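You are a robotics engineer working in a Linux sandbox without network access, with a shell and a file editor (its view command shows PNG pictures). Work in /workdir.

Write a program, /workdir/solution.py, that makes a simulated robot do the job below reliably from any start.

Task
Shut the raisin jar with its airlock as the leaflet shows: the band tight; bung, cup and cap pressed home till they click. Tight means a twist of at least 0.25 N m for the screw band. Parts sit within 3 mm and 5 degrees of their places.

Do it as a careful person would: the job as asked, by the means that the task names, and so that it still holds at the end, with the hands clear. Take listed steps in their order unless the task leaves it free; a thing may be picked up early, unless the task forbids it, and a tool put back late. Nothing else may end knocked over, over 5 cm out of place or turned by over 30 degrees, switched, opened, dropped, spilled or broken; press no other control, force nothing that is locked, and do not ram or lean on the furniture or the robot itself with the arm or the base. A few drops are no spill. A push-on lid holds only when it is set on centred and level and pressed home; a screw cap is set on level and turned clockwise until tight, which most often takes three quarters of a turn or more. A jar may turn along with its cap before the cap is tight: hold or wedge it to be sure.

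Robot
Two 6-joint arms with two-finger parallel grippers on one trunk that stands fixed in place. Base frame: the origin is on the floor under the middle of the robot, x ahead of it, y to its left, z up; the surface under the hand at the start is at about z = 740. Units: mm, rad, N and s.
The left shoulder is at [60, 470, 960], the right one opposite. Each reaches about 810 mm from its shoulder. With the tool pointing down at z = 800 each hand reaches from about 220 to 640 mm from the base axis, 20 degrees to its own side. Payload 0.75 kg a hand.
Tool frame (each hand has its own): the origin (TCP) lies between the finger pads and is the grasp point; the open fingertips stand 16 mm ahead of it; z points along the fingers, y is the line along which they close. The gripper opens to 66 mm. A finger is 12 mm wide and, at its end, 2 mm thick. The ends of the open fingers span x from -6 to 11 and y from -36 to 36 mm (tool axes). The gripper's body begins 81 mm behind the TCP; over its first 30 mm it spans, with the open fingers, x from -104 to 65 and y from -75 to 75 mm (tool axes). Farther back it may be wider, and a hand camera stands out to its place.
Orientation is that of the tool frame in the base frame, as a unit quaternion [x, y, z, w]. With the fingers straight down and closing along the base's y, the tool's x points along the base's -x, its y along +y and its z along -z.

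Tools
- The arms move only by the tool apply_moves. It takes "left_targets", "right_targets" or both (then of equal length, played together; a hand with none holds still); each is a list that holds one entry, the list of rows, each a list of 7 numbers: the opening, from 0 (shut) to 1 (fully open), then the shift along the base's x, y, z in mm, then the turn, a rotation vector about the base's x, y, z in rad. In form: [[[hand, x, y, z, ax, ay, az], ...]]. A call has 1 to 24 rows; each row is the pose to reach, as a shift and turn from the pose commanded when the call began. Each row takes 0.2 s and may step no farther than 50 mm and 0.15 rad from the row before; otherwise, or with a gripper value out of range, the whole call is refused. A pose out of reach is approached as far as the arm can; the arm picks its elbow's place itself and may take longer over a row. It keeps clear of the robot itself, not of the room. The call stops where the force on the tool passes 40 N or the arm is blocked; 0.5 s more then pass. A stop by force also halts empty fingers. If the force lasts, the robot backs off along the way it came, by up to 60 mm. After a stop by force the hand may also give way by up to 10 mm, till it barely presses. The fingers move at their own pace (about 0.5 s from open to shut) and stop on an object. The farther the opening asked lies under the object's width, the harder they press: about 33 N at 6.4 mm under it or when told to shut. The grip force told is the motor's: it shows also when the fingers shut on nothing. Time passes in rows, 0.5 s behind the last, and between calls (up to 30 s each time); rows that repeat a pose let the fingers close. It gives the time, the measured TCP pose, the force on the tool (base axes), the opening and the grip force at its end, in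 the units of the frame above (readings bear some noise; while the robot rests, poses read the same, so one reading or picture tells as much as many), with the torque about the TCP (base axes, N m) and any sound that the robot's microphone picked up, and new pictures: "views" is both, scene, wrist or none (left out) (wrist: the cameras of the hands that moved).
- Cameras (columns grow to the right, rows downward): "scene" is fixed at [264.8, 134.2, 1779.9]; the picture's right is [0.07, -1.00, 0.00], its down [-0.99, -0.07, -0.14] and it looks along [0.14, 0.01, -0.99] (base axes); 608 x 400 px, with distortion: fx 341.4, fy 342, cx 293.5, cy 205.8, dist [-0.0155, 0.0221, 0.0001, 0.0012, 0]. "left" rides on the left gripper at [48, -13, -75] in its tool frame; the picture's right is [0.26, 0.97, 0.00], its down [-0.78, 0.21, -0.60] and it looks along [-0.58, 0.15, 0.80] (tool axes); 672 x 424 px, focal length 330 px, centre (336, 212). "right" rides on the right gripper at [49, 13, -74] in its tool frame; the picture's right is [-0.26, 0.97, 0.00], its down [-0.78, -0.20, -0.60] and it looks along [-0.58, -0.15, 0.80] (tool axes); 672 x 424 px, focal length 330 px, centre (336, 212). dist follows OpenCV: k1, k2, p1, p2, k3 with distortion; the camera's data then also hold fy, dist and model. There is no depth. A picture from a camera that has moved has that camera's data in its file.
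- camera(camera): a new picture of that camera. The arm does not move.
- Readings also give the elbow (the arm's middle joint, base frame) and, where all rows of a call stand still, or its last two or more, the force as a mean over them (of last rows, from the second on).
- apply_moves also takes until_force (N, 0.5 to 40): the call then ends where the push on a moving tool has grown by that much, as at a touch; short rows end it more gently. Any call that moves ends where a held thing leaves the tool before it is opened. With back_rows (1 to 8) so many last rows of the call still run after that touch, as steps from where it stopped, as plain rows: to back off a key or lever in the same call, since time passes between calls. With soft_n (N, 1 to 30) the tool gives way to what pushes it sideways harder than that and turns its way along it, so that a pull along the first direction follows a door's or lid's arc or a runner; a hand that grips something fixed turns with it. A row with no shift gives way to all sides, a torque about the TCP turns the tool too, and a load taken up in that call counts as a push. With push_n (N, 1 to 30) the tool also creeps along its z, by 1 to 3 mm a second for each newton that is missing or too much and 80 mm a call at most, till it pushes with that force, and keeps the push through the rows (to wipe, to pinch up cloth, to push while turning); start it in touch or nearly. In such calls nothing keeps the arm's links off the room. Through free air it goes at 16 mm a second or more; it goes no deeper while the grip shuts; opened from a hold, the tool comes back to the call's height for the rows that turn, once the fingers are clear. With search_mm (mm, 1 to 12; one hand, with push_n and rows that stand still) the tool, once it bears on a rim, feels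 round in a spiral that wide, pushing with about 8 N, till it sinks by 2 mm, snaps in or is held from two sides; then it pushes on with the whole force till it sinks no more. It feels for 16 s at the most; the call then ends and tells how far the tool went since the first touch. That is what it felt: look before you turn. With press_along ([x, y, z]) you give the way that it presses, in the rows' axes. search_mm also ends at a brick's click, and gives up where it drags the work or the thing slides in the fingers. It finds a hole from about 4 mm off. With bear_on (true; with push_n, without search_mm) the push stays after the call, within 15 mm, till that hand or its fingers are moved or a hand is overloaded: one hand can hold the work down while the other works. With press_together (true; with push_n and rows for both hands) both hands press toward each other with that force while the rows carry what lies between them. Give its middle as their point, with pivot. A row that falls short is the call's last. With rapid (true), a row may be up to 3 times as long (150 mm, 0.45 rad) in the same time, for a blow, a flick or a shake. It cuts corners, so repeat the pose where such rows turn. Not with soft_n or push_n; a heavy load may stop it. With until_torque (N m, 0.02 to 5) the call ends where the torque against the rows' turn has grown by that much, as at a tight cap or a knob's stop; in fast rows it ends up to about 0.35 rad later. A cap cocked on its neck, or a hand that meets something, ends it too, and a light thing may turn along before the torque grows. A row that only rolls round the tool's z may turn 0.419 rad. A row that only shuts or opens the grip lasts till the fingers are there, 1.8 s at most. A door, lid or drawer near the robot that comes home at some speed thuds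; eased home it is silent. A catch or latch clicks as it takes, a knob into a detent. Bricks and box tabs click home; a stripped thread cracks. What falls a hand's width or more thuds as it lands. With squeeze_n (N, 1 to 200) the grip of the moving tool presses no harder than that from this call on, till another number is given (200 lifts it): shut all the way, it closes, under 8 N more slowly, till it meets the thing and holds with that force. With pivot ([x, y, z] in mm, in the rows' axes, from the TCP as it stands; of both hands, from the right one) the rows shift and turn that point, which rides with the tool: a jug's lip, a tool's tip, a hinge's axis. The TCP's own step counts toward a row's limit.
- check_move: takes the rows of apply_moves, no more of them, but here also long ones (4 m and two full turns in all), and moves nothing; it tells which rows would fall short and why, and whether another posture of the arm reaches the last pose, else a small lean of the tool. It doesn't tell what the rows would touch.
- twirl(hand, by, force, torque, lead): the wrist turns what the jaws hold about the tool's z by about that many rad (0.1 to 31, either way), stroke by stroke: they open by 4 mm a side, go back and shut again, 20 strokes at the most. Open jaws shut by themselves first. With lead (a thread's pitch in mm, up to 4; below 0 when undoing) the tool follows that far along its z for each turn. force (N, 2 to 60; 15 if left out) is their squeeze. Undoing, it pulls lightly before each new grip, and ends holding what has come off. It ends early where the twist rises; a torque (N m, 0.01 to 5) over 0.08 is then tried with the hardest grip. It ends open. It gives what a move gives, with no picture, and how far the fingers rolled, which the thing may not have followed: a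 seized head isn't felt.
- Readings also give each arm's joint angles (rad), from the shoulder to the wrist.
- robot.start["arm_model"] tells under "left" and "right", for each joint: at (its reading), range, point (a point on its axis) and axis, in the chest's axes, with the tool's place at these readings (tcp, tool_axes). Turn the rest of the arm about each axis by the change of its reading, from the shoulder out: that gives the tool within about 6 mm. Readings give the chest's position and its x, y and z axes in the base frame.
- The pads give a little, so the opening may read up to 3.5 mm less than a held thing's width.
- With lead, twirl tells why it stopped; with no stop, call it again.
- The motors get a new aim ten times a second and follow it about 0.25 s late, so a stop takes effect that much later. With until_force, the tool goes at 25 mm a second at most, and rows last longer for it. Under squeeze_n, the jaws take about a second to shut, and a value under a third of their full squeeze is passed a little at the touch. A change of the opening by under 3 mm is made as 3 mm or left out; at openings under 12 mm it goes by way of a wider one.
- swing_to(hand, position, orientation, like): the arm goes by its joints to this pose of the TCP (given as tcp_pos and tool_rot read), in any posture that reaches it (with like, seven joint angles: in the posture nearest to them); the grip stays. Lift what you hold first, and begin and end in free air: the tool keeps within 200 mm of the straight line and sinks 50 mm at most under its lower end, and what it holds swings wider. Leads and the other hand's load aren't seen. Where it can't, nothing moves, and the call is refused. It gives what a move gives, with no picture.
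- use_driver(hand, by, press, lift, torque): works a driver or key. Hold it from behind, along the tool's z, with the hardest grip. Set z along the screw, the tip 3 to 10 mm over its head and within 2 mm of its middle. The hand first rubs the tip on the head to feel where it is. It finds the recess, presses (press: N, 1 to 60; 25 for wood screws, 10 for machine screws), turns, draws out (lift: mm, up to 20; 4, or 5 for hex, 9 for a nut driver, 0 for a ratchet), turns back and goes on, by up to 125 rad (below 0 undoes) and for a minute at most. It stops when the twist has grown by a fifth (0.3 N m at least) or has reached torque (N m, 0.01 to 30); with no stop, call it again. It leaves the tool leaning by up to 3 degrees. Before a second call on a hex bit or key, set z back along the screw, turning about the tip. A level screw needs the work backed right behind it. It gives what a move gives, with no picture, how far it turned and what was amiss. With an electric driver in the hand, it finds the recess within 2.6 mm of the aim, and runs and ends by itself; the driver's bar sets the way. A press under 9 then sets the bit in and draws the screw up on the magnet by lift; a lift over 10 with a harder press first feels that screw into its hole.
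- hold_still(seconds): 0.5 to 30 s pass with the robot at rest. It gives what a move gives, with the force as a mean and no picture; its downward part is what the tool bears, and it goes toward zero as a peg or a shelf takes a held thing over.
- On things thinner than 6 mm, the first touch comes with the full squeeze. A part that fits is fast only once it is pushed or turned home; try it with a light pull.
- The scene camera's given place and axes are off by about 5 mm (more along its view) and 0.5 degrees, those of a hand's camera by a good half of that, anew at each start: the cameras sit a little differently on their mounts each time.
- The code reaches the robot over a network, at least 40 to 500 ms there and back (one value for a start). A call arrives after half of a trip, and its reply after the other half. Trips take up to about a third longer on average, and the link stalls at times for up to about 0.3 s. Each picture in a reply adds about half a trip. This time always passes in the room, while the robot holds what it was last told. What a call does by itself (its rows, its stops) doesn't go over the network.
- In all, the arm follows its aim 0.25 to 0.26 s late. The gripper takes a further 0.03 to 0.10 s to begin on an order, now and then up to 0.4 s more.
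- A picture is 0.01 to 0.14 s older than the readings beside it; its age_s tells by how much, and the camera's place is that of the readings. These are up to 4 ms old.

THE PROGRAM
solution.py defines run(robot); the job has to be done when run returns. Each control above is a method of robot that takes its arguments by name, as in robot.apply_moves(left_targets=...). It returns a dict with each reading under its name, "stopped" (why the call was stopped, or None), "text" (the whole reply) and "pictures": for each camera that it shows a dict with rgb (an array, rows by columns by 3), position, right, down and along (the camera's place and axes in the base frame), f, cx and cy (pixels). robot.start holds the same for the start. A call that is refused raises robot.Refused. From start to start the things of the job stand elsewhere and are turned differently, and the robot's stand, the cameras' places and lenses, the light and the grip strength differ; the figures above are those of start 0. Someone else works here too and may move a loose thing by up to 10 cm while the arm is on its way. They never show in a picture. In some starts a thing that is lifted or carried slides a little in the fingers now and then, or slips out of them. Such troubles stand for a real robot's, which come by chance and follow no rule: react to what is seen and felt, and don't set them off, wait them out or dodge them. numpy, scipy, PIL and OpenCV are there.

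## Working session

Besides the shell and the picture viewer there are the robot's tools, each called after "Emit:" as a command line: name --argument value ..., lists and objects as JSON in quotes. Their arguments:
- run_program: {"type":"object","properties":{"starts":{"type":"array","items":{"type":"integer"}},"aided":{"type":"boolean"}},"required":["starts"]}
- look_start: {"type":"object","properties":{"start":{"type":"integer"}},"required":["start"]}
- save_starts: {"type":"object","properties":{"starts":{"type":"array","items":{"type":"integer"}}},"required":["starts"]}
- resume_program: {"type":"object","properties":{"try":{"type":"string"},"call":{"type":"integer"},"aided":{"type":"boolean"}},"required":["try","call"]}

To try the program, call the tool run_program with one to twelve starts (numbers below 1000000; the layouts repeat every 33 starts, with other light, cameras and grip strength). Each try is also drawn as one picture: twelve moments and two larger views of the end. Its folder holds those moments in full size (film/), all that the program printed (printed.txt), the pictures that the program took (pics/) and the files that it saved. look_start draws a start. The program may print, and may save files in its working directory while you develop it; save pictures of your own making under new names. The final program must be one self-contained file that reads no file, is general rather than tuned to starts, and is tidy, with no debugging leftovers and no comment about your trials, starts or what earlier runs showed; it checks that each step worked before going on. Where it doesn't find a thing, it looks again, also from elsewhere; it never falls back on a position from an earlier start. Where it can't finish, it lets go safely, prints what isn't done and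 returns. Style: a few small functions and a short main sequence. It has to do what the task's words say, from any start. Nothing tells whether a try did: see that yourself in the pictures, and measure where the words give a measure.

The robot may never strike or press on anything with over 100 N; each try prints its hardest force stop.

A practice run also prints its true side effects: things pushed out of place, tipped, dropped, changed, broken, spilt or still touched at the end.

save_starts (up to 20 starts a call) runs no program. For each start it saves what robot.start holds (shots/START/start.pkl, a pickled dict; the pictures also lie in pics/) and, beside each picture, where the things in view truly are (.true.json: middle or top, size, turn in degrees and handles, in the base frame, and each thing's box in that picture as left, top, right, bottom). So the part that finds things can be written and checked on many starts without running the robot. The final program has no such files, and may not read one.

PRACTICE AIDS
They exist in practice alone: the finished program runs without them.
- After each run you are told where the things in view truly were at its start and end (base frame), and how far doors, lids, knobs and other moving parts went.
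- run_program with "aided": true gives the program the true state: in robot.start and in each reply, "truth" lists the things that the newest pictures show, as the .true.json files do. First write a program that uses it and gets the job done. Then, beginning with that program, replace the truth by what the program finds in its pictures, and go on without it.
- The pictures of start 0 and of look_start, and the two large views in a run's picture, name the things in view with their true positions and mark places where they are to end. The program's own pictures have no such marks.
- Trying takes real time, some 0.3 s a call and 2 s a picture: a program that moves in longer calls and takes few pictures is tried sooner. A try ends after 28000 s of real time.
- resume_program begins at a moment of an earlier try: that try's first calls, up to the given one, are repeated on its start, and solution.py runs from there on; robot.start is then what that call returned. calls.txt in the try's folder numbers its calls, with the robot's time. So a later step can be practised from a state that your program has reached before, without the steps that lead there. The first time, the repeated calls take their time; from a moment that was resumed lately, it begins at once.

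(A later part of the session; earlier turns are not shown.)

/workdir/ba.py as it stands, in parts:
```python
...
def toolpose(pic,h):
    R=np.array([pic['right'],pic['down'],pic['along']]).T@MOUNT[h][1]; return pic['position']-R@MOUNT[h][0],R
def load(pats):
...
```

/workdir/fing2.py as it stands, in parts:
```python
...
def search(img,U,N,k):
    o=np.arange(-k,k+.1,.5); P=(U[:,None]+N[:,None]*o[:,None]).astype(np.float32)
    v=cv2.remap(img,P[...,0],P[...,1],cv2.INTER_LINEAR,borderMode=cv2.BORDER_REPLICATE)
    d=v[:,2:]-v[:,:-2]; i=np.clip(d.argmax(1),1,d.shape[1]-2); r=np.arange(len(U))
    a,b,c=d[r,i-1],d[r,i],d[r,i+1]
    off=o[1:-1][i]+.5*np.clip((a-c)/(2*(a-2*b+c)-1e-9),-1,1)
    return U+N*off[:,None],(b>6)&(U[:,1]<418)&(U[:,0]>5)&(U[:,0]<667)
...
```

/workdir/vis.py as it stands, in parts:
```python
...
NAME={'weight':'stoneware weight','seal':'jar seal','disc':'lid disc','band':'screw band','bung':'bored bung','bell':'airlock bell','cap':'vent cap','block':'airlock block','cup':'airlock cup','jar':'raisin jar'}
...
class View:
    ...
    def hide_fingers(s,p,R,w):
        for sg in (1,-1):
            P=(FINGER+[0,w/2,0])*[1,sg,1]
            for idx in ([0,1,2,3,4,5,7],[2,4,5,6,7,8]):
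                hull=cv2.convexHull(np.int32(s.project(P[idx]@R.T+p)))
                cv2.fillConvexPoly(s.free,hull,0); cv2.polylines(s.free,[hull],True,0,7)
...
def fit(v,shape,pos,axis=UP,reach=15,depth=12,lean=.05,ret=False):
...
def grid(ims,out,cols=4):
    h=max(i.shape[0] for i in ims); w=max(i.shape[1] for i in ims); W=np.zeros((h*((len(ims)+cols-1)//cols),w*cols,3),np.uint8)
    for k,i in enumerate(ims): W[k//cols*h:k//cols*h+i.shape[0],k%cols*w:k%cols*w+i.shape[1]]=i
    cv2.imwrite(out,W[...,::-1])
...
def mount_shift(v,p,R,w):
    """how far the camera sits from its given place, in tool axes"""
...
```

View /workdir/tmp/s.png

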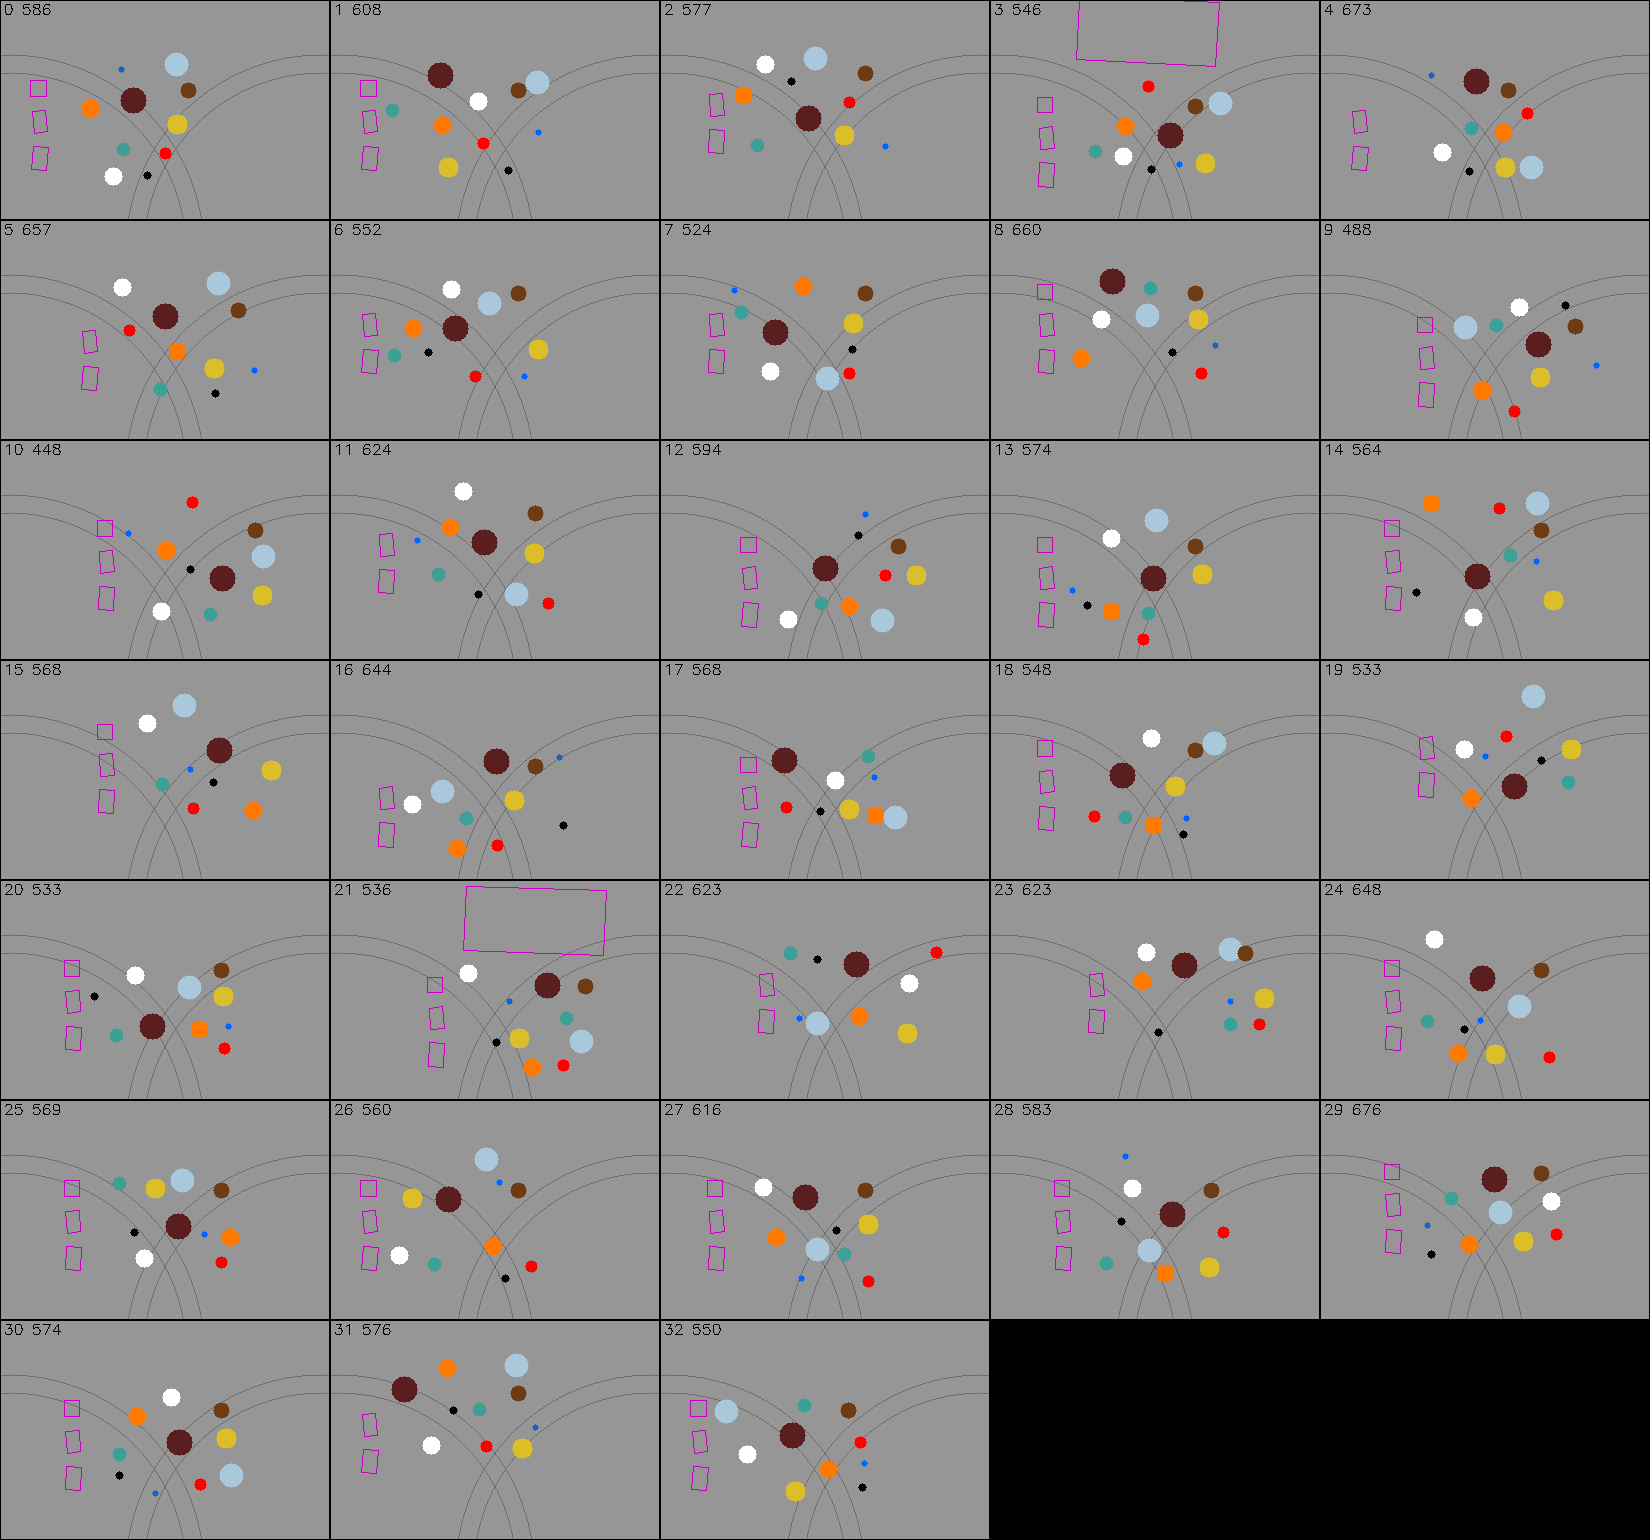

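```bash
mkdir -p /workdir/src && cd /workdir && cat > src/a_motion.py <<'E'
import cv2
import numpy as np
from scipy.spatial.transform import Rotation as Rot

UP = np.array([0., 0, 1])
TABLE = 740.
SHOULDER = {'left': np.array([60., 470, 960]), 'right': np.array([60., -470, 960])}
UPPER, FORE, HAND = np.hypot(60, 300), 300., 200.
JAWS = 66.


def unit(v):
    v = np.asarray(v, float)
    return v / np.maximum(np.linalg.norm(v, axis=-1, keepdims=True), 1e-9)


def turn(vector):
    return Rot.from_rotvec(vector).as_matrix()


def rotvec(R):
    return Rot.from_matrix(R).as_rotvec()


def rz(a):
    c, s = np.cos(a), np.sin(a)
    return np.array([[c, -s, 0], [s, c, 0], [0, 0, 1]])


def ry(a):
    c, s = np.cos(a), np.sin(a)
    return np.array([[c, 0, s], [0, 1, 0], [-s, 0, c]])


def between(a, b):
    """The shortest rotation that takes direction a to direction b."""
    return turn(unit(np.cross(a, b)) * np.arccos(np.clip(a @ b, -1, 1)))


def tool_rot(heading, tilt=0.):
    """Fingers down, leaning out along the heading by tilt, with the camera behind them."""
    return rz(heading) @ ry(np.pi - tilt)


def bearing(side, p):
    return np.arctan2(p[1] - SHOULDER[side][1], p[0] - SHOULDER[side][0])


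def fk(side, q):
    fore = rz(q[0]) @ ry(q[1] + q[2])
    R = fore @ rz(q[3]) @ ry(q[4]) @ rz(q[5])
    return SHOULDER[side] + UPPER * (rz(q[0]) @ ry(q[1]))[:, 2] + FORE * fore[:, 2] + HAND * R[:, 2], R


def ik(side, p, R):
    w = p - HAND * R[:, 2] - SHOULDER[side]
    bend = np.arccos(np.clip((w @ w - UPPER ** 2 - FORE ** 2) / (2 * UPPER * FORE), -1, 1))
    waist = np.arctan2(w[1], w[0])
    lift = np.arctan2(np.hypot(w[0], w[1]), w[2]) - np.arctan2(FORE * np.sin(bend), UPPER + FORE * np.cos(bend))
    M = (rz(waist) @ ry(lift + bend)).T @ R
    s = 1 if M[0, 2] >= 0 else -1
    return np.array([waist, lift, bend, np.arctan2(s * M[1, 2], s * M[0, 2]),
                     s * np.arccos(np.clip(M[2, 2], -1, 1)), np.arctan2(s * M[2, 1], -s * M[2, 0])])


class Arm:
    """One arm. `pos` and `rot` are read from it, `aim` is the pose it was last told to take."""
    RUN_UP = np.array([.018, .038, .025, .022, -.022, .022])

    def __init__(self, robot, side):
        self.robot, self.side, self.opening = robot, side, 1.
        self.lag = np.array([-.005, .008, .006, -.003, .003, -.003])
        self.note(robot.start)
        self.aim = self.pos, self.rot

    def note(self, reply):
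        self.reply = reply
        self.pos = np.array(reply[self.side + '_tcp_pos'])
        self.rot = Rot.from_quat(reply[self.side + '_tool_rot']).as_matrix()
        self.width = reply[self.side + '_gripper_width']
        self.force = np.array(reply[self.side + '_force'])
        return reply

    def play(self, poses, **how):
        p0, R0 = self.aim
        rows = [[self.opening, *map(float, p - p0), *map(float, rotvec(R @ R0.T))] for p, R in poses]
        reply = self.note(self.robot.apply_moves(**{self.side + '_targets': [rows]}, **how))
        self.aim = (self.pos, self.rot) if reply['stopped'] or 'push_n' in how else poses[-1]
        return reply

    def follow(self, poses, step=40., **how):
        path = [self.aim]
        for p, R in poses:
            p0, R0 = path[-1]
            swing = rotvec(R @ R0.T)
            n = int(max(np.linalg.norm(p - p0) / step, np.linalg.norm(swing) / .14)) + 1
            path += [(p0 + (p - p0) * i / n, turn(swing * i / n) @ R0) for i in range(1, n + 1)]
        for i in range(1, len(path), 24):
            reply = self.play(path[i:i + 24], **how)
            if reply['stopped']:
                break
        return reply

    def shift(self, by, **how):
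        return self.follow([(self.aim[0] + by, self.aim[1])], **how)

    def jaws(self, width, **how):
        self.opening = float(np.clip(width / JAWS, 0, 1))
        return self.play([self.aim], **how)

    def swing(self, p, R):
        self.note(self.robot.swing_to(hand=self.side, position=list(map(float, p)), orientation=Rot.from_matrix(R).as_quat().tolist()))
        self.aim = p, R

    def settle(self, p, R, within=.8, tries=3):
        """Come down to a pose with every joint running the same way each time, so that its friction cancels."""
        for _ in range(tries):
            q = ik(self.side, p, R) - self.lag
            above = fk(self.side, q - self.RUN_UP)
            reply = self.follow([above, above, fk(self.side, q - .4 * self.RUN_UP), fk(self.side, q)])
            self.lag = ik(self.side, self.pos, self.rot) - q
            if np.linalg.norm((p - self.pos) * [1, 1, .4]) < within:
                break
        return reply
E
cat > src/dev.py <<'E'

import pickle, sys, time
sys.path.insert(0, '/workdir')
from vis import View, fit, mount_shift, NAME, outline, hidden
from ba import toolpose
np.set_printoptions(precision=1, suppress=True, linewidth=200)
SHAPE = {
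 'weight': [(0, 20.8, .5, 10.4), (0, 7.8, 11, 22.5)],
 'seal': [(19.4, 22.1, .7, 6), (19.06, 26.7, 6.05, 9.35)],
 'disc': [(8.6, 18.5, .6, 6), (8, 26.9, 6.1, 9.07), (9.07, 13.05, 9.2, 21.1)],
 'band': [(28, 30.4, -.3, 18), (19.8, 30.13, 17.8, 21.04)],
 'bung': [(4.3, 7.65, 1.2, 10.5), (5.47, 12.85, 10.67, 19.34)],
 'bell': [(0, 9.55, .35, 29.5)], 'cap': [(0, 19.16, .33, 11.8)], 'block': [(4.14, 23.9, .37, 20)]}
LOG = []; OUT = open('out.txt', 'w'); TRUTH = {}; SHIFT = {}
def say(*a): print(*a, file=OUT, flush=True)
def save(): pickle.dump(LOG, open('log.pkl', 'wb'))
def truth(r):
    for t in r.get('truth', []): TRUTH[t['name']] = t
def where(n):
    t = TRUTH[NAME[n]]; return np.array([*t['centre'][:2], t['foot_top_z'][0]])
def tr(n):
    t = TRUTH[NAME[n]]; return f"{n} {t['centre']} {t['foot_top_z']} yaw {t['yaw']} tilt {t['tilt']}"
def look(arm, tag=''):
    r = arm.robot.camera(camera=arm.side); truth(r); pic = r['pictures'][arm.side]; p, R = toolpose(pic, arm.side)
    if arm.side not in SHIFT: SHIFT[arm.side] = mount_shift(View(pic), p, R, arm.width)[0]
    v = View(pic, R @ SHIFT[arm.side]); v.hide_fingers(p, R, arm.width)
    LOG.append(dict(tag=tag, h=arm.side, pic=pic, p=p, R=R, sh=SHIFT[arm.side], w=arm.width, truth=r.get('truth'), fits=[]))
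    return v
def see(v, n, pos, axis=UP, **k):
    f = fit(v, SHAPE[n], pos, axis, **k); LOG[-1]['fits'].append((n, f)); say('  fit', LOG[-1]['tag'], n, f[0], np.degrees(f[1][:2]), round(f[2], 2), f[3], '|', tr(n) if NAME[n] in TRUTH else '')
    return f[:2]
def told(arm, what=''):
    r = arm.reply; txt = r['text'].split('\n')
    say(what, 't', r['time_s'], 'pos', arm.pos, 'aim', arm.aim[0], 'F', arm.force, 'T', r[arm.side + '_torque'], 'w', arm.width, 'g', r[arm.side + '_grip_force'], 'stopped', r['stopped'], {k: v for k, v in r.items() if not k.startswith(('left', 'right', 'chest')) and k not in ('time_s', 'text', 'stopped', 'truth', 'pictures')})
def park(arm): s = 1 if arm.side == 'left' else -1; arm.swing(np.array([300., 560 * s, 1040]), tool_rot(.3 * s, .3))
E
cat > src/e1.py <<'E'


def pick(a, n, height, width, squeeze, x=2., tilt=0., heading=None, open_to=66):
    pos = where(n); hd = bearing(a.side, pos) if heading is None else heading; R = tool_rot(hd, tilt); axis = UP
    a.jaws(open_to)
    a.follow([(np.r_[a.aim[0][:2], max(a.aim[0][2], 930)], a.aim[1]), (np.r_[pos[:2], 930], R)])
    a.settle(pos + [0, 0, 65], R, 2, 2); v = look(a, n + ' far'); pos = where(n)
    pos, axis = see(v, n, pos)
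    for k, clear in enumerate((22, 22)):
        Rg = between(UP, axis) @ R if k == 0 else Rg
        tcp = pos + axis * height - Rg @ [x, 0, 14]
        a.settle(tcp + UP * clear, Rg); told(a, 'hover'); pos, ax2 = see(look(a, n + ' near'), n, pos, axis, reach=5, depth=4)
        err = pos + axis * height - a.rot @ [x, 0, 14] - a.pos; say('err', err)
        if np.linalg.norm(err[:2]) < 1: break
    a.shift(err, step=8); told(a, 'down'); see(look(a, n + ' down'), n, pos, axis, reach=4, depth=3)
    a.jaws(0, squeeze_n=squeeze); told(a, 'shut'); rel = a.rot.T @ (pos - a.pos), a.rot.T @ axis
    a.shift(UP * 70, step=20); told(a, 'lift')
    pos, axis = see(look(a, n + ' held'), n, a.pos + a.rot @ rel[0], a.rot @ rel[1], reach=4, depth=3)
    rel2 = a.rot.T @ (pos - a.pos), a.rot.T @ axis; say('rel', rel[0], np.degrees(rel[1]), rel2[0], np.degrees(rel2[1]))
    return rel2


def over(a, n, rel, z, clears=(45, 25, 10)):
    jar = where('jar'); R = tool_rot(bearing(a.side, jar)); R = between(R @ rel[1], UP) @ R; off = np.zeros(3)
    a.follow([(np.r_[a.aim[0][:2], z + 90], a.aim[1]), (np.r_[jar[:2], z + 90], R)])
    for c in clears:
        goal = np.r_[where('jar')[:2], z + c]
        a.settle(goal + off - R @ rel[0], R); told(a, 'over'); v = look(a, n + ' over')
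        pos, _ = see(v, n, a.pos + a.rot @ rel[0], a.rot @ rel[1], reach=3, depth=2); say(tr('jar'))
        off = pos - where(n); off[2] = 0
    return np.r_[where('jar')[:2], z] + off - pos


def run(robot):
    try: main(robot)
    finally: save()


def main(robot):
    truth(robot.start); a, b = Arm(robot, 'left'), Arm(robot, 'right'); park(b)
    jar = where('jar'); hd = bearing('left', jar); R = tool_rot(hd, .25)
    for z in (980, 940, 905):
        a.settle(np.r_[jar[:2], z], R, 2, 2); look(a, 'jar'); say(tr('jar')); jar = where('jar')
    a.settle(jar + [0, 0, 150], R); a.shift(-UP * 28, step=8); look(a, 'jar grip'); told(a, 'at neck')
    a.jaws(0); told(a, 'shut'); z0 = a.pos[2]
    a.shift(UP * 30, step=6); told(a, 'lift'); look(a, 'jar lifted'); say(tr('jar'))
    a.shift(np.array([-np.cos(hd), -np.sin(hd), 0]) * 65, step=10); told(a, 'moved'); look(a, 'jar moved'); say(tr('jar'))
    a.shift(-UP * 40, step=5, until_force=6); told(a, 'down'); look(a, 'jar down'); say(tr('jar'))
    a.jaws(66); a.shift(UP * 60); jar = where('jar'); R = tool_rot(bearing('left', jar))
    for z in (980, 950, 920, 895):
        a.settle(np.r_[jar[:2], z], R, 2, 2); look(a, 'jar'); say(tr('jar'))
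    rel = pick(a, 'weight', 15, 15.6, 20, open_to=40)
    d = over(a, 'weight', rel, 858)
    a.shift(d - UP * 45, step=4, until_force=5); told(a, 'in'); look(a, 'weight in'); say(tr('weight'), tr('jar'))
    a.jaws(22); a.shift(UP * 70, step=10); told(a, 'out'); look(a, 'weight left'); say(tr('weight'), tr('jar'))
    rel = pick(a, 'seal', 5, 54, 5)
    d = over(a, 'seal', rel, 858)
    a.shift(d - UP * 15, step=3, until_force=4); told(a, 'in'); look(a, 'seal in'); say(tr('seal'), tr('jar'))
    a.jaws(66); a.shift(UP * 60, step=10); told(a, 'out'); see(look(a, 'seal left'), 'seal', where('seal')); say(tr('jar'))
E
cat src/a_motion.py src/dev.py src/e1.py > solution.py
```

```text
(no output)
```

Emit:
run_program --starts '[0]' --aided true

```text
start 0: the program crashed; ended at 119 s after 96 calls; force stops 1, the hardest at 40 N; side effects: none; picture: runs/009_start0/film.png
truly, at the start (base frame, mm): raisin jar middle [509.0, 94.0, 799.0], turned 101.0 degrees; stoneware weight middle [362.0, 124.0, 752.0], turned -160.0 degrees; jar seal middle [485.0, 224.0, 745.0], turned 19.0 degrees; lid disc middle [282.0, 154.0, 750.0], turned -154.0 degrees; airlock bell middle [602.0, 130.0, 755.0], turned 21.0 degrees; screw band middle [438.0, -36.0, 750.0], turned -87.0 degrees; bored bung middle [283.0, 54.0, 749.0], turned -125.0 degrees; airlock cup middle [618.0, -35.0, 756.0], turned -40.0 degrees; vent cap middle [349.0, 0.0, 746.0], turned 78.0 degrees; airlock block middle [540.0, -70.0, 750.0], turned -90.0 degrees; dried starter pack middle [335.0, 375.0, 748.0], turned -4.0 degrees; salt pack middle [445.0, 375.0, 748.0], turned 5.0 degrees; malt tin middle [545.0, 380.0, 748.0], turned -90.0 degrees; brown mailer right inner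 wall middle [401.0, 479.0, 741.0], turned to -0.0 degrees (shut 90.0, open 0.0); brown mailer right wall top middle [401.0, 512.0, 741.0], turned to -0.0 degrees (shut 90.0, open 0.0)
truly, at the end (base frame, mm): raisin jar middle [458.0, 129.0, 799.0], turned 99.0 degrees; stoneware weight middle [456.0, 129.0, 844.0], turned -154.0 degrees; jar seal middle [485.0, 224.0, 745.0], turned 19.0 degrees; airlock bell middle [602.0, 130.0, 755.0], turned 21.0 degrees; screw band middle [438.0, -36.0, 750.0], turned -87.0 degrees; bored bung middle [283.0, 54.0, 749.0], turned -125.0 degrees; airlock cup middle [618.0, -35.0, 756.0], turned -40.0 degrees; vent cap middle [349.0, 0.0, 746.0], turned 78.0 degrees; airlock block middle [540.0, -70.0, 750.0], turned -90.0 degrees; mill deck middle [490.0, -493.0, 758.0], turned -90.0 degrees; notched side panel middle [614.0, -502.0, 783.0], turned -90.0 degrees; leaflet middle [789.0, 65.0, 873.0], turned -98.0 degrees; dried starter pack middle [335.0, 375.0, 748.0], turned -4.0 degrees; plain back panel middle [650.0, -502.0, 783.0], turned -90.0 degrees; salt pack middle [445.0, 375.0, 748.0], turned 5.0 degrees
truly, parts that move: brown mailer right inner wall turns from 90 (shut) to 0 (open) degrees: -0 at the start, -0 to -0 on the way, -0 at the end; brown mailer right wall top turns from 90 (shut) to 0 (open) degrees: -0 at the start, -0 to -0 on the way, -0 at the end; brown mailer right outer wall turns from 90 (shut) to 0 (open) degrees: -0 at the start, -0 to -0 on the way, -0 at the end; brown mailer right back ear turns from 90 (shut) to 0 (open) degrees: 0 at the start, 0 to 0 on the way, 0 at the end
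Traceback (most recent call last):
  File "solution.py", line 194, in run
    try: main(robot)
         ~~~~^^^^^^^
  File "solution.py", line 218, in main
    a.jaws(66); a.shift(UP * 60, step=10); told(a, 'out'); see(look(a, 'seal left'), 'seal', where('seal')); say(tr('jar'))
                                                           ~~~^^^^^^^^^^^^^^^^^^^^^^^^^^^^^^^^^^^^^^^^^^^^^
  File "solution.py", line 154, in see
    f = fit(v, SHAPE[n], pos, axis, **k); LOG[-1]['fits'].append((n, f)); say('  fit', LOG[-1]['tag'], n, f[0], np.degrees(f[1][:2]), round(f[2], 2), f[3], '|', tr(n) if NAME[n] in TRUTH else '')
                                                                                                          ~^^^
TypeError: 'NoneType' object is not subscriptable
```

```bash
cd /workdir && cat runs/009_start0/out.txt; cat > show.py <<'E'
"""show.py run tagregex [cols scale] : contact sheet of logged wrist pictures"""
import sys,pickle,re,cv2,numpy as np
from vis import grid
L=pickle.load(open(f'runs/{sys.argv[1]}/log.pkl','rb')); cols=int(sys.argv[3]) if len(sys.argv)>3 else 3; sc=float(sys.argv[4]) if len(sys.argv)>4 else .75
ims=[]
for i,e in enumerate(L):
    if re.search(sys.argv[2],f"{i} {e['tag']}"):
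        im=e['pic']['rgb']; im=im if e['h']=='scene' else im[::-1,::-1]; im=cv2.resize(im,None,fx=sc,fy=sc,interpolation=cv2.INTER_AREA if sc<1 else cv2.INTER_CUBIC)
        cv2.putText(im,f"{i} {e['tag']}",(3,14),0,.5,(255,255,0)); ims.append(im)
grid(ims,'tmp/s.png',cols)
E
python3 show.py 009_start0 'jar|weight (down|over|in|left)|seal' 4 .6
```

```text
jar [509.0, 94.0, 799.0] [740.0, 858.0] yaw 101.0 tilt 0
jar [509.0, 94.0, 799.0] [740.0, 858.0] yaw 101.0 tilt 0
jar [509.0, 94.0, 799.0] [740.0, 858.0] yaw 101.0 tilt 0
at neck t 16.3 pos [511.5  93.4 865.4] aim [513.6  92.6 865.9] F [ 0.9 -0.7  2.6] T [0.04, 0.13, 0.07] w 65.9 g 0.1 stopped None {}
shut t 18.2 pos [510.7  92.5 863.7] aim [513.6  92.6 865.9] F [ 4.3 -4.7  6.1] T [0.46, -0.06, 0.11] w 53.3 g 32.7 stopped None {}
lift t 20.1 pos [504.8  97.9 870.6] aim [513.6  92.6 895.9] F [-4.4  4.6 -8.1] T [-0.03, -0.06, -0.05] w 53.3 g 33.3 stopped None {}
jar [503.0, 100.0, 806.0] [747.0, 866.0] yaw 101.0 tilt 0
moved t 22.5 pos [456.2 138.4 871.9] aim [463.8 134.3 895.9] F [ 9.6 -7.9 -8.2] T [0.06, 0.05, -0.07] w 53.3 g 33.2 stopped None {}
jar [455.0, 141.0, 807.0] [748.0, 867.0] yaw 101.0 tilt 1
down t 25.1 pos [460.7 135.5 864.1] aim [460.7 135.5 864.1] F [ 0.5  0.4 -1.5] T [-0.1, -0.2, -0.08] w 53.3 g 32.7 stopped stopped in row 8 (left hand): the force on the tool changed by as much as was asked; the commanded pose now lies on the row's line, as far along as the tool got {'stopped in row 8 (left hand)': "the force on the tool changed by as much as was asked; the commanded pose now lies on the row's line, as far along as the tool got"}
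jar [460.0, 137.0, 800.0] [740.0, 860.0] yaw 101.0 tilt 1
jar [460.0, 136.0, 799.0] [740.0, 858.0] yaw 101.0 tilt 0
jar [460.0, 136.0, 799.0] [740.0, 858.0] yaw 101.0 tilt 0
jar [460.0, 136.0, 799.0] [740.0, 858.0] yaw 101.0 tilt 0
jar [460.0, 136.0, 799.0] [740.0, 858.0] yaw 101.0 tilt 0
  fit weight far weight [364.8 124.6 738.3] [-0.2 -1. ] 0.44 175 | weight [362.0, 124.0, 752.0] [740.0, 763.0] yaw -160.0 tilt 0
hover t 48.3 pos [366.4 122.7 788.6] aim [366.2 123.7 780.1] F [ 0.1 -0.8  2.7] T [0.02, 0.07, 0.1] w 40.0 g 0.0 stopped None {}
  fit weight near weight [364.6 124.2 738.3] [-0.5 -0.6] 0.45 170 | weight [362.0, 124.0, 752.0] [740.0, 763.0] yaw -160.0 tilt 0
err [ -0.5  -0.4 -21.4]
down t 49.9 pos [365.7 124.1 766.4] aim [365.8 123.3 758.7] F [-2.1  1.5  2.2] T [0.03, 0.08, 0.09] w 40.0 g 0.1 stopped None {}
  fit weight down weight [364.3 123.5 737.5] [-1.7 -1.4] 0.41 158 | weight [362.0, 124.0, 752.0] [740.0, 763.0] yaw -160.0 tilt 0
shut t 52.1 pos [366.2 124.3 766.7] aim [365.8 123.3 758.7] F [-4.6  4.8  2.9] T [-0.17, -0.08, 0.05] w 14.7 g 19.7 stopped None {}
lift t 53.5 pos [363.  127.8 820.4] aim [365.8 123.3 828.7] F [-0.6  0.3 -4.5] T [-0.05, -0.07, 0.0] w 14.7 g 19.1 stopped None {}
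  fit weight held weight [361.8 129.9 792.3] [ 1.6 -1.6] 0.51 95 | weight [360.0, 130.0, 806.0] [793.0, 819.0] yaw -160.0 tilt 3
rel [ 0.4 -1.6 28.4] [  0.6   0.1 -57.3] [ 0.9  0.  28.2] [  0.8   1.1 -57.3]
over t 60.2 pos [460.4 135.7 930.6] aim [459.1 138.  922.2] F [0.7 0.  1.9] T [0.05, 0.02, 0.11] w 14.7 g 18.9 stopped None {}
  fit weight over weight [459.9 137.3 901.7] [ 0.6 -0.9] 0.55 95 | weight [458.0, 137.0, 915.0] [902.0, 927.0] yaw -152.0 tilt 1
jar [460.0, 136.0, 799.0] [740.0, 858.0] yaw 101.0 tilt 0
over t 63.5 pos [462.8 135.1 911. ] aim [462.9 137.2 902.5] F [ 1.  -1.4  1.9] T [-0.01, 0.11, 0.11] w 14.7 g 19.3 stopped None {}
  fit weight over weight [462.2 136.2 883.1] [ 0.3 -1. ] 0.54 96 | weight [461.0, 136.0, 896.0] [883.0, 908.0] yaw -152.0 tilt 1
jar [460.0, 136.0, 799.0] [740.0, 858.0] yaw 101.0 tilt 0
over t 68.3 pos [460.7 133.1 897.5] aim [462.8 136.4 889.1] F [-0.5 -0.3  2.3] T [-0.04, 0.03, 0.09] w 14.7 g 19.0 stopped None {}
  fit weight over weight [460.7 134.8 869.2] [ 0.5 -0.8] 0.55 95 | weight [459.0, 135.0, 882.0] [870.0, 894.0] yaw -152.0 tilt 1
jar [460.0, 136.0, 799.0] [740.0, 858.0] yaw 101.0 tilt 0
in t 71.6 pos [463.8 134.4 863.2] aim [463.8 134.4 863.2] F [-3.3  2.6 -0.8] T [-0.1, -0.08, 0.01] w 14.4 g 18.6 stopped stopped in row 12 (left hand): the force on the tool changed by as much as was asked; the commanded pose now lies on the row's line, as far along as the tool got {'stopped in row 12 (left hand)': "the force on the tool changed by as much as was asked; the commanded pose now lies on the row's line, as far along as the tool got"}
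weight [462.0, 136.0, 844.0] [832.0, 856.0] yaw -153.0 tilt 0 jar [460.0, 136.0, 799.0] [740.0, 858.0] yaw 101.0 tilt 0
out t 75.3 pos [462.8 135.  921.2] aim [463.8 134.4 933.2] F [ 0.8 -1.9 -4.5] T [-0.01, -0.09, 0.06] w 22.4 g 0.1 stopped None {}
weight [462.0, 136.0, 844.0] [832.0, 855.0] yaw -153.0 tilt 0 jar [460.0, 136.0, 799.0] [740.0, 858.0] yaw 101.0 tilt 0
  fit seal far seal [487.5 225.2 738.7] [-3.5 -0.5] 0.56 219 | seal [485.0, 224.0, 745.0] [740.0, 749.0] yaw 19.0 tilt 0
hover t 85.6 pos [488.2 220.8 782.7] aim [481.8 228.  763.9] F [ 2.7 -1.5 12.9] T [-0.97, 0.21, -0.01] w 65.7 g 0.2 stopped None {}
  fit seal near seal [487.5 224.1 738.9] [-3.7 -0.8] 0.52 219 | seal [485.0, 224.0, 745.0] [740.0, 749.0] yaw 19.0 tilt 0
err [ -0.1   2.2 -24.7]
hover t 90.4 pos [487.5 221.4 782.7] aim [482.2 234.1 756.4] F [-2.3  1.1 20.9] T [-1.63, 0.14, -0.22] w 65.5 g 0.0 stopped None {}
  fit seal near seal [487.2 223.9 738.8] [-3.6 -0.8] 0.5 219 | seal [485.0, 224.0, 745.0] [740.0, 749.0] yaw 19.0 tilt 0
err [  0.3   1.4 -24.9]
down t 92.2 pos [492.7 220.  782.9] aim [492.7 220.  782.9] F [ 4.5 -2.2 -0.9] T [-0.03, -0.03, -0.04] w 65.7 g 0.0 stopped stopped in row 4 (left hand): the force on the tool passed its limit at 40 N (the readings are from after the stop); the commanded pose is now the measured one {'stops so far': '1, the hardest at 40 N', 'stopped in row 4 (left hand)': 'the force on the tool passed its limit at 40 N (the readings are from after the stop); the commanded pose is now the measured one'}
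  fit seal down seal [487.  224.3 738.8] [-3.4 -0.9] 0.54 217 | seal [485.0, 224.0, 745.0] [740.0, 749.0] yaw 19.0 tilt 0
shut t 97.4 pos [491.8 221.1 782.8] aim [492.7 220.  782.9] F [-0.5  1.   0.1] T [-0.08, -0.04, -0.05] w 0.0 g 12.2 stopped None {'stops so far': '1, the hardest at 40 N'}
lift t 98.9 pos [488.9 223.3 840.9] aim [492.7 220.  852.9] F [-0.4 -0.6 -5.1] T [0.02, -0.11, 0.0] w 0.0 g 12.9 stopped None {'stops so far': '1, the hardest at 40 N'}
  fit seal held seal [480.7 226.4 792.4] [-2.  -1.4] 0.14 143 | seal [485.0, 224.0, 745.0] [740.0, 749.0] yaw 19.0 tilt 0
rel [ 8.3 -1.4 43.6] [ -1.   -0.3 -57.3] [10.7 -3.3 48. ] [ -1.4  -0.2 -57.3]
over t 104.3 pos [467.  125.2 951.6] aim [465.7 127.6 945.7] F [-2.1  1.2  1.3] T [-0.1, 0.04, 0.11] w 0.0 g 11.6 stopped None {'stops so far': '1, the hardest at 40 N'}
  fit seal over seal [456.9 132.  904.9] [0.4 0.1] 0.17 147 | seal [485.0, 224.0, 745.0] [740.0, 749.0] yaw 19.0 tilt 0
jar [458.0, 129.0, 799.0] [740.0, 858.0] yaw 99.0 tilt 0
over t 109.6 pos [438.7  33.7 937.9] aim [439.5  36.5 934.9] F [-3.7  4.6 -0.4] T [-0.09, -0.01, 0.07] w 0.0 g 11.8 stopped None {'stops so far': '1, the hardest at 40 N'}
  fit seal over seal [432.   38.7 889.1] [-0.4  0.5] 0.09 141 | seal [485.0, 224.0, 745.0] [740.0, 749.0] yaw 19.0 tilt 0
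jar [458.0, 129.0, 799.0] [740.0, 858.0] yaw 99.0 tilt 0
over t 114.2 pos [385.7 -20.7 904.8] aim [393.9 -16.3 881.5] F [ 5.7 -9.   1.9] T [-0.03, 0.08, 0.08] w 0.0 g 12.0 stopped None {'stops so far': '1, the hardest at 40 N'}
  fit seal over seal [377.1 -19.6 856.1] [0.1 0.4] 0.09 137 | seal [485.0, 224.0, 745.0] [740.0, 749.0] yaw 19.0 tilt 0
jar [458.0, 129.0, 799.0] [740.0, 858.0] yaw 99.0 tilt 0
in t 115.7 pos [386.  -20.8 898.4] aim [386.  -20.8 898.4] F [  8.8 -13.    0.2] T [0.07, 0.09, 0.05] w 0.0 g 12.2 stopped stopped in row 2 (left hand): the force on the tool changed by as much as was asked; the commanded pose now lies on the row's line, as far along as the tool got {'stops so far': '1, the hardest at 40 N', 'stopped in row 2 (left hand)': "the force on the tool changed by as much as was asked; the commanded pose now lies on the row's line, as far along as the tool got"}
seal [485.0, 224.0, 745.0] [740.0, 749.0] yaw 19.0 tilt 0 jar [458.0, 129.0, 799.0] [740.0, 858.0] yaw 99.0 tilt 0
out t 118.4 pos [386.2 -20.8 920.9] aim [386.  -20.8 958.4] F [-1.7  2.3  1. ] T [-0.1, 0.06, 0.02] w 65.9 g 0.0 stopped None {'stops so far': '1, the hardest at 40 N'}
```

View /workdir/tmp/s.png

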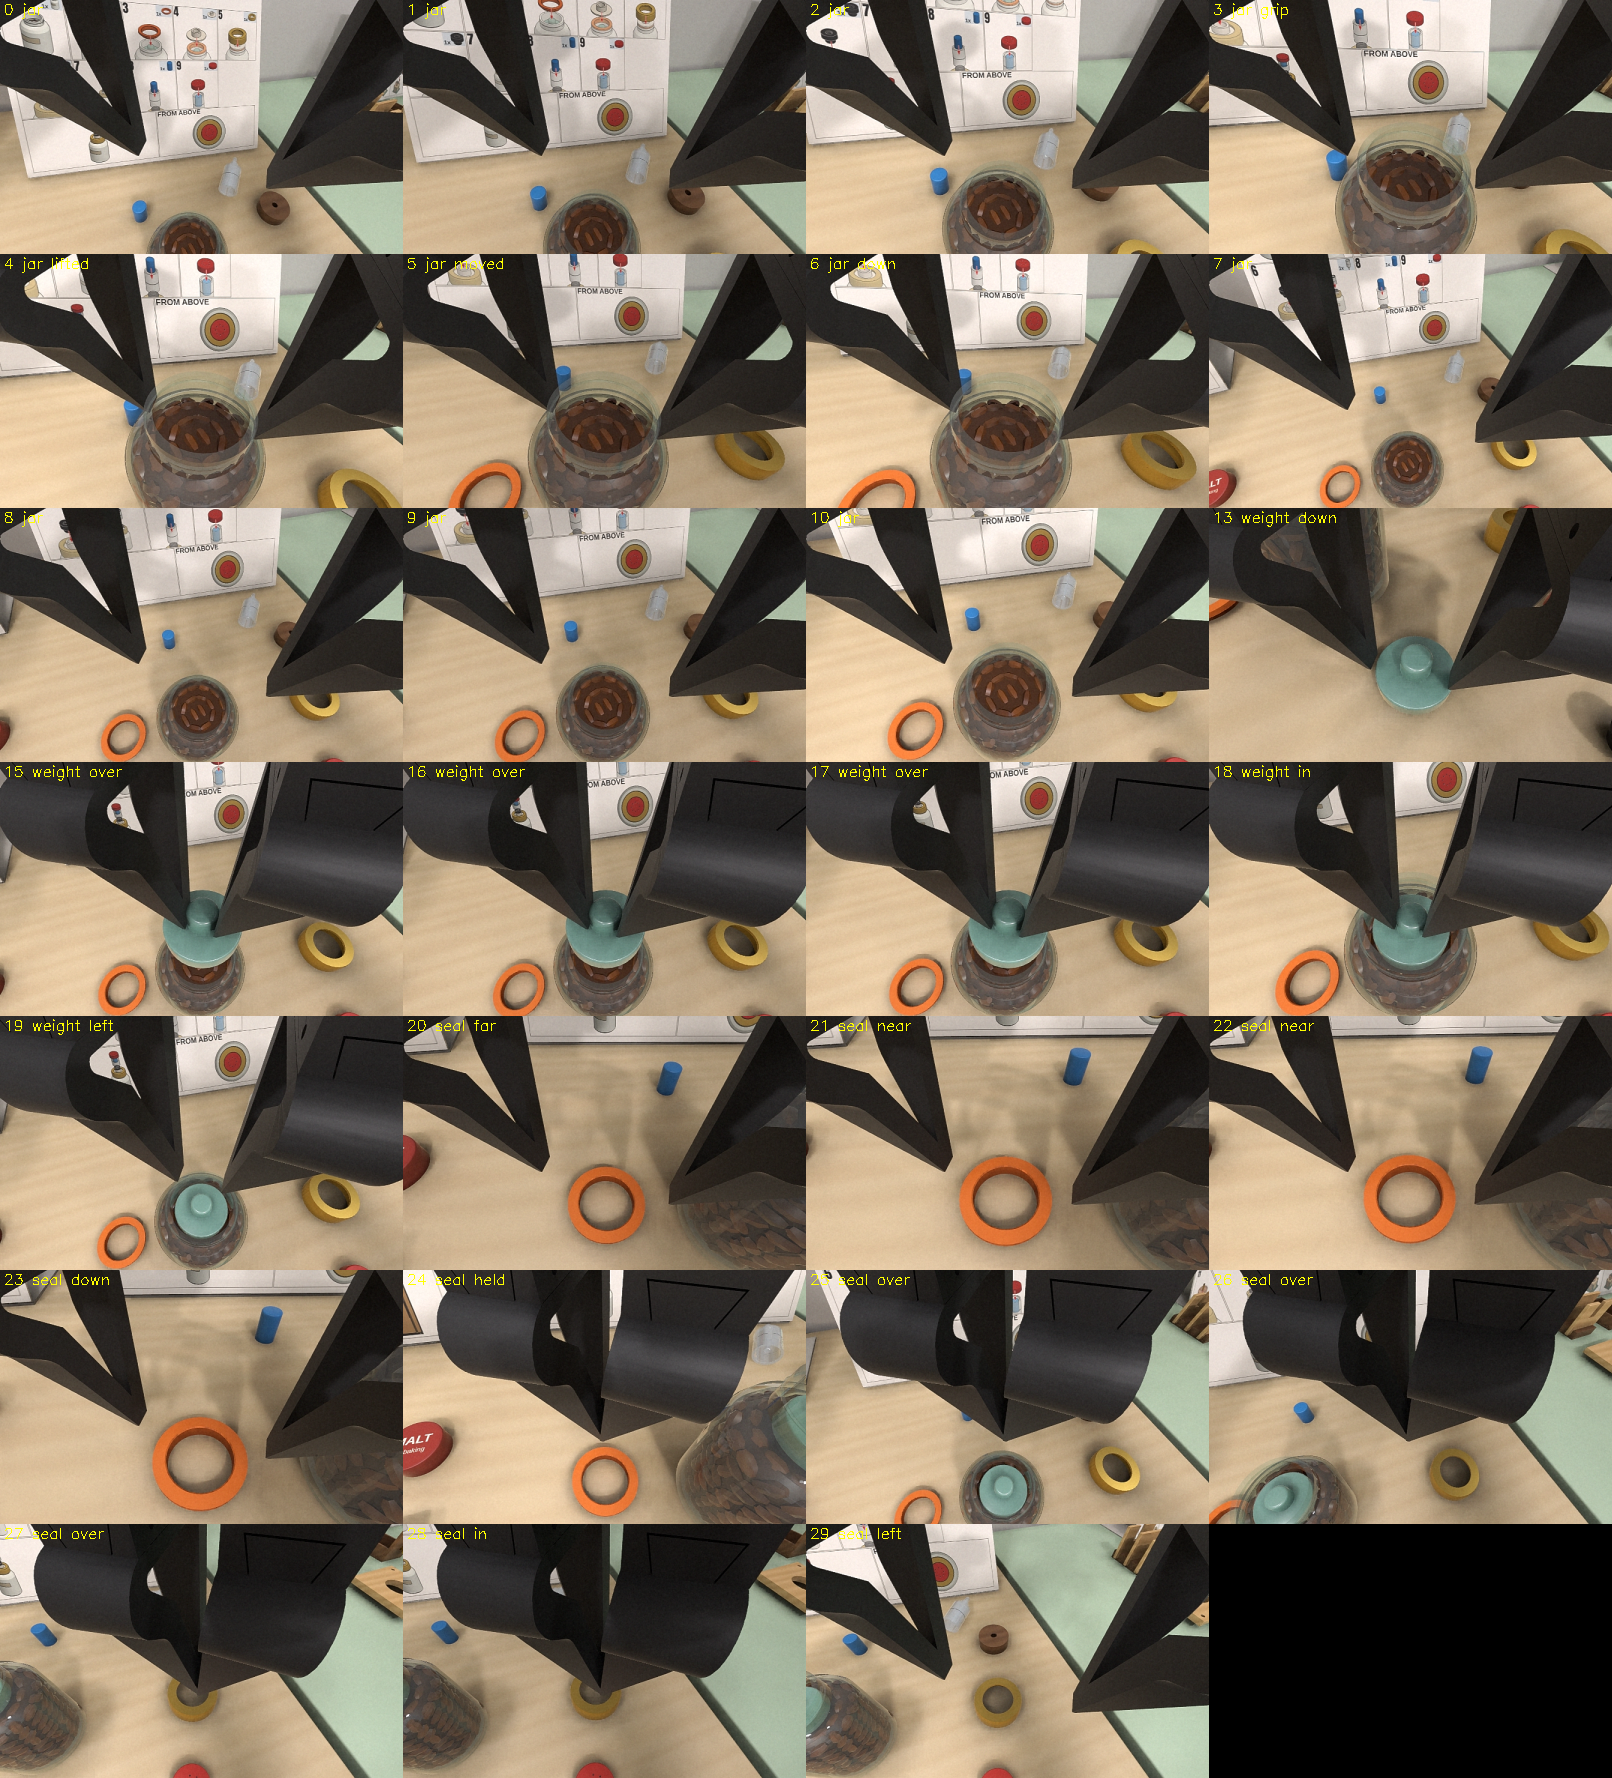

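```bash
cd /workdir && python3 -c "
import pickle
s=pickle.load(open('shots/0/start.pkl','rb'))
for h in ('left','right'):
    m=s['arm_model'][h]
    print({k:v for k,v in m.items() if k!='joints'} if isinstance(m,dict) else m)
    for j in m.get('joints',[]): print(j)
print(s.keys()); print({k:v for k,v in s['pictures']['scene'].items() if k!='rgb'})
"; ls runs/004_start0/pics runs/006_start0/pics | head -60; cat ex1.py | head -40
```

```text
{'at': [0.67754, 0.00803, 0.0, 1.49522, -0.00017, 1.65859, 0.67492], 'range': [[-3.05433, 3.05433], [-1.81514, 1.22173], [0.0, 0.0], [0.03491, 3.10669], [-3.05433, 3.05433], [-1.8326, 2.19911], [-3.05433, 3.05433]], 'point': [[60.0, 470.0, -48.0], [60.0, 470.0, 0.0], [60.0, 470.0, 0.0], [108.3, 431.2, 299.5], [263.7, 306.1, 313.0], [341.5, 243.5, 319.8], [339.8, 244.8, 215.0]], 'axis': [[0.0, 0.0, -1.0], [0.6269, 0.7791, 0.0], [0.0, 0.0, 0.0], [0.6269, 0.7791, 0.0], [-0.7773, 0.6255, -0.0675], [0.6269, 0.7791, 0.0001], [0.0157, -0.0128, 0.9998]], 'slides': [False, False, False, False, False, False, False], 'tcp': [338.4, 246.1, 120.1], 'tool_axes': [[-0.9999, 0.0018, 0.015], [0.002, 0.9999, 0.0127], [-0.0149, 0.0128, -0.9998]]}
{'at': [0.93305, 0.41556, 0.0, 1.11369, 0.00035, 1.63537, 0.92677], 'range': [[-3.05433, 3.05433], [-1.81514, 1.22173], [0.0, 0.0], [0.03491, 3.10669], [-3.05433, 3.05433], [-1.8326, 2.19911], [-3.05433, 3.05433]], 'point': [[60.0, -470.0, -48.1], [60.0, -470.0, 0.0], [60.0, -470.0, 0.0], [164.5, -328.9, 250.4], [283.5, -168.4, 258.7], [343.0, -88.1, 262.9], [341.5, -90.0, 158.2]], 'axis': [[0.0, 0.0, 1.0], [-0.8034, 0.5954, 0.0], [0.0, 0.0, 0.0], [-0.8034, 0.5954, 0.0], [0.5949, 0.8027, 0.0415], [-0.8034, 0.5954, 0.0003], [-0.014, -0.0183, -0.9997]], 'slides': [False, False, False, False, False, False, False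], 'tcp': [340.3, -91.8, 63.2], 'tool_axes': [[-0.9999, -0.0054, 0.0133], [-0.0056, 0.9998, -0.0182], [-0.0132, -0.0183, -0.9997]]}
dict_keys(['stopped', 'text', 'time_s', 'left_tcp_pos', 'left_tool_rot', 'left_force', 'left_torque', 'left_gripper_width', 'left_grip_force', 'left_joint angles', 'left_elbow', 'right_tcp_pos', 'right_tool_rot', 'right_force', 'right_torque', 'right_gripper_width', 'right_grip_force', 'right_joint angles', 'right_elbow', 'chest position', 'chest axes', 'pictures', 'arm_model'])
{'position': array([ 264.8,  134.2, 1779.9]), 'right': array([ 0.0719, -0.9974,  0.    ]), 'down': array([-0.987 , -0.0711, -0.1443]), 'along': array([ 0.144 ,  0.0104, -0.9895]), 'f': 341.4, 'cx': 293.5, 'cy': 205.8, 'fy': 342.0, 'dist': array([-0.0155,  0.0221,  0.0001,  0.0012,  0.    ]), 'model': 'radial', 'age_s': 0.016}
runs/004_start0/pics:
000_left.json
000_left.png
000_right.json
000_right.png
000_scene.json
000_scene.png
002_scene.json
002_scene.png
004_left.json
004_left.png
006_left.json
006_left.png
009_left.json
009_left.png
011_left.json
011_left.png
013_left.json
013_left.png
015_left.json
015_left.png

runs/006_start0/pics:
000_left.json
000_left.png
000_right.json
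000_right.png
000_scene.json
000_scene.png
006_left.json
006_left.png
010_left.json
010_left.png
013_left.json
013_left.png
017_left.json
017_left.png
020_left.json
020_left.png
025_right.json
025_right.png
028_right.json
028_right.png
032_right.json
032_right.png
035_right.json
035_right.png
039_right.json
039_right.png
044_left.json
044_left.png
def run(robot):
    import os,sys
    print(os.getcwd(), os.listdir('.'), os.path.exists('/workdir/lib0.py'), sys.version)
    b=Bot(robot)
    T={t['name']:t for t in robot.start['truth']} if isinstance(robot.start['truth'],list) else robot.start['truth']
    print(T.keys())
    h='left'
    b.goto('right',[300,-400,1020],tool_rot(0.3))
    b.pic('scene','scene')
    for y in (190,110,30):
        for x,z in ((640,1020),(590,950)):
            r=b.goto(h,[x,y,z],tool_rot(-0.15,0.35))
            print(r['text'])
            b.pic(h,'leaf')
    print(b.log[-1]['r'].keys())
    b.save()
```

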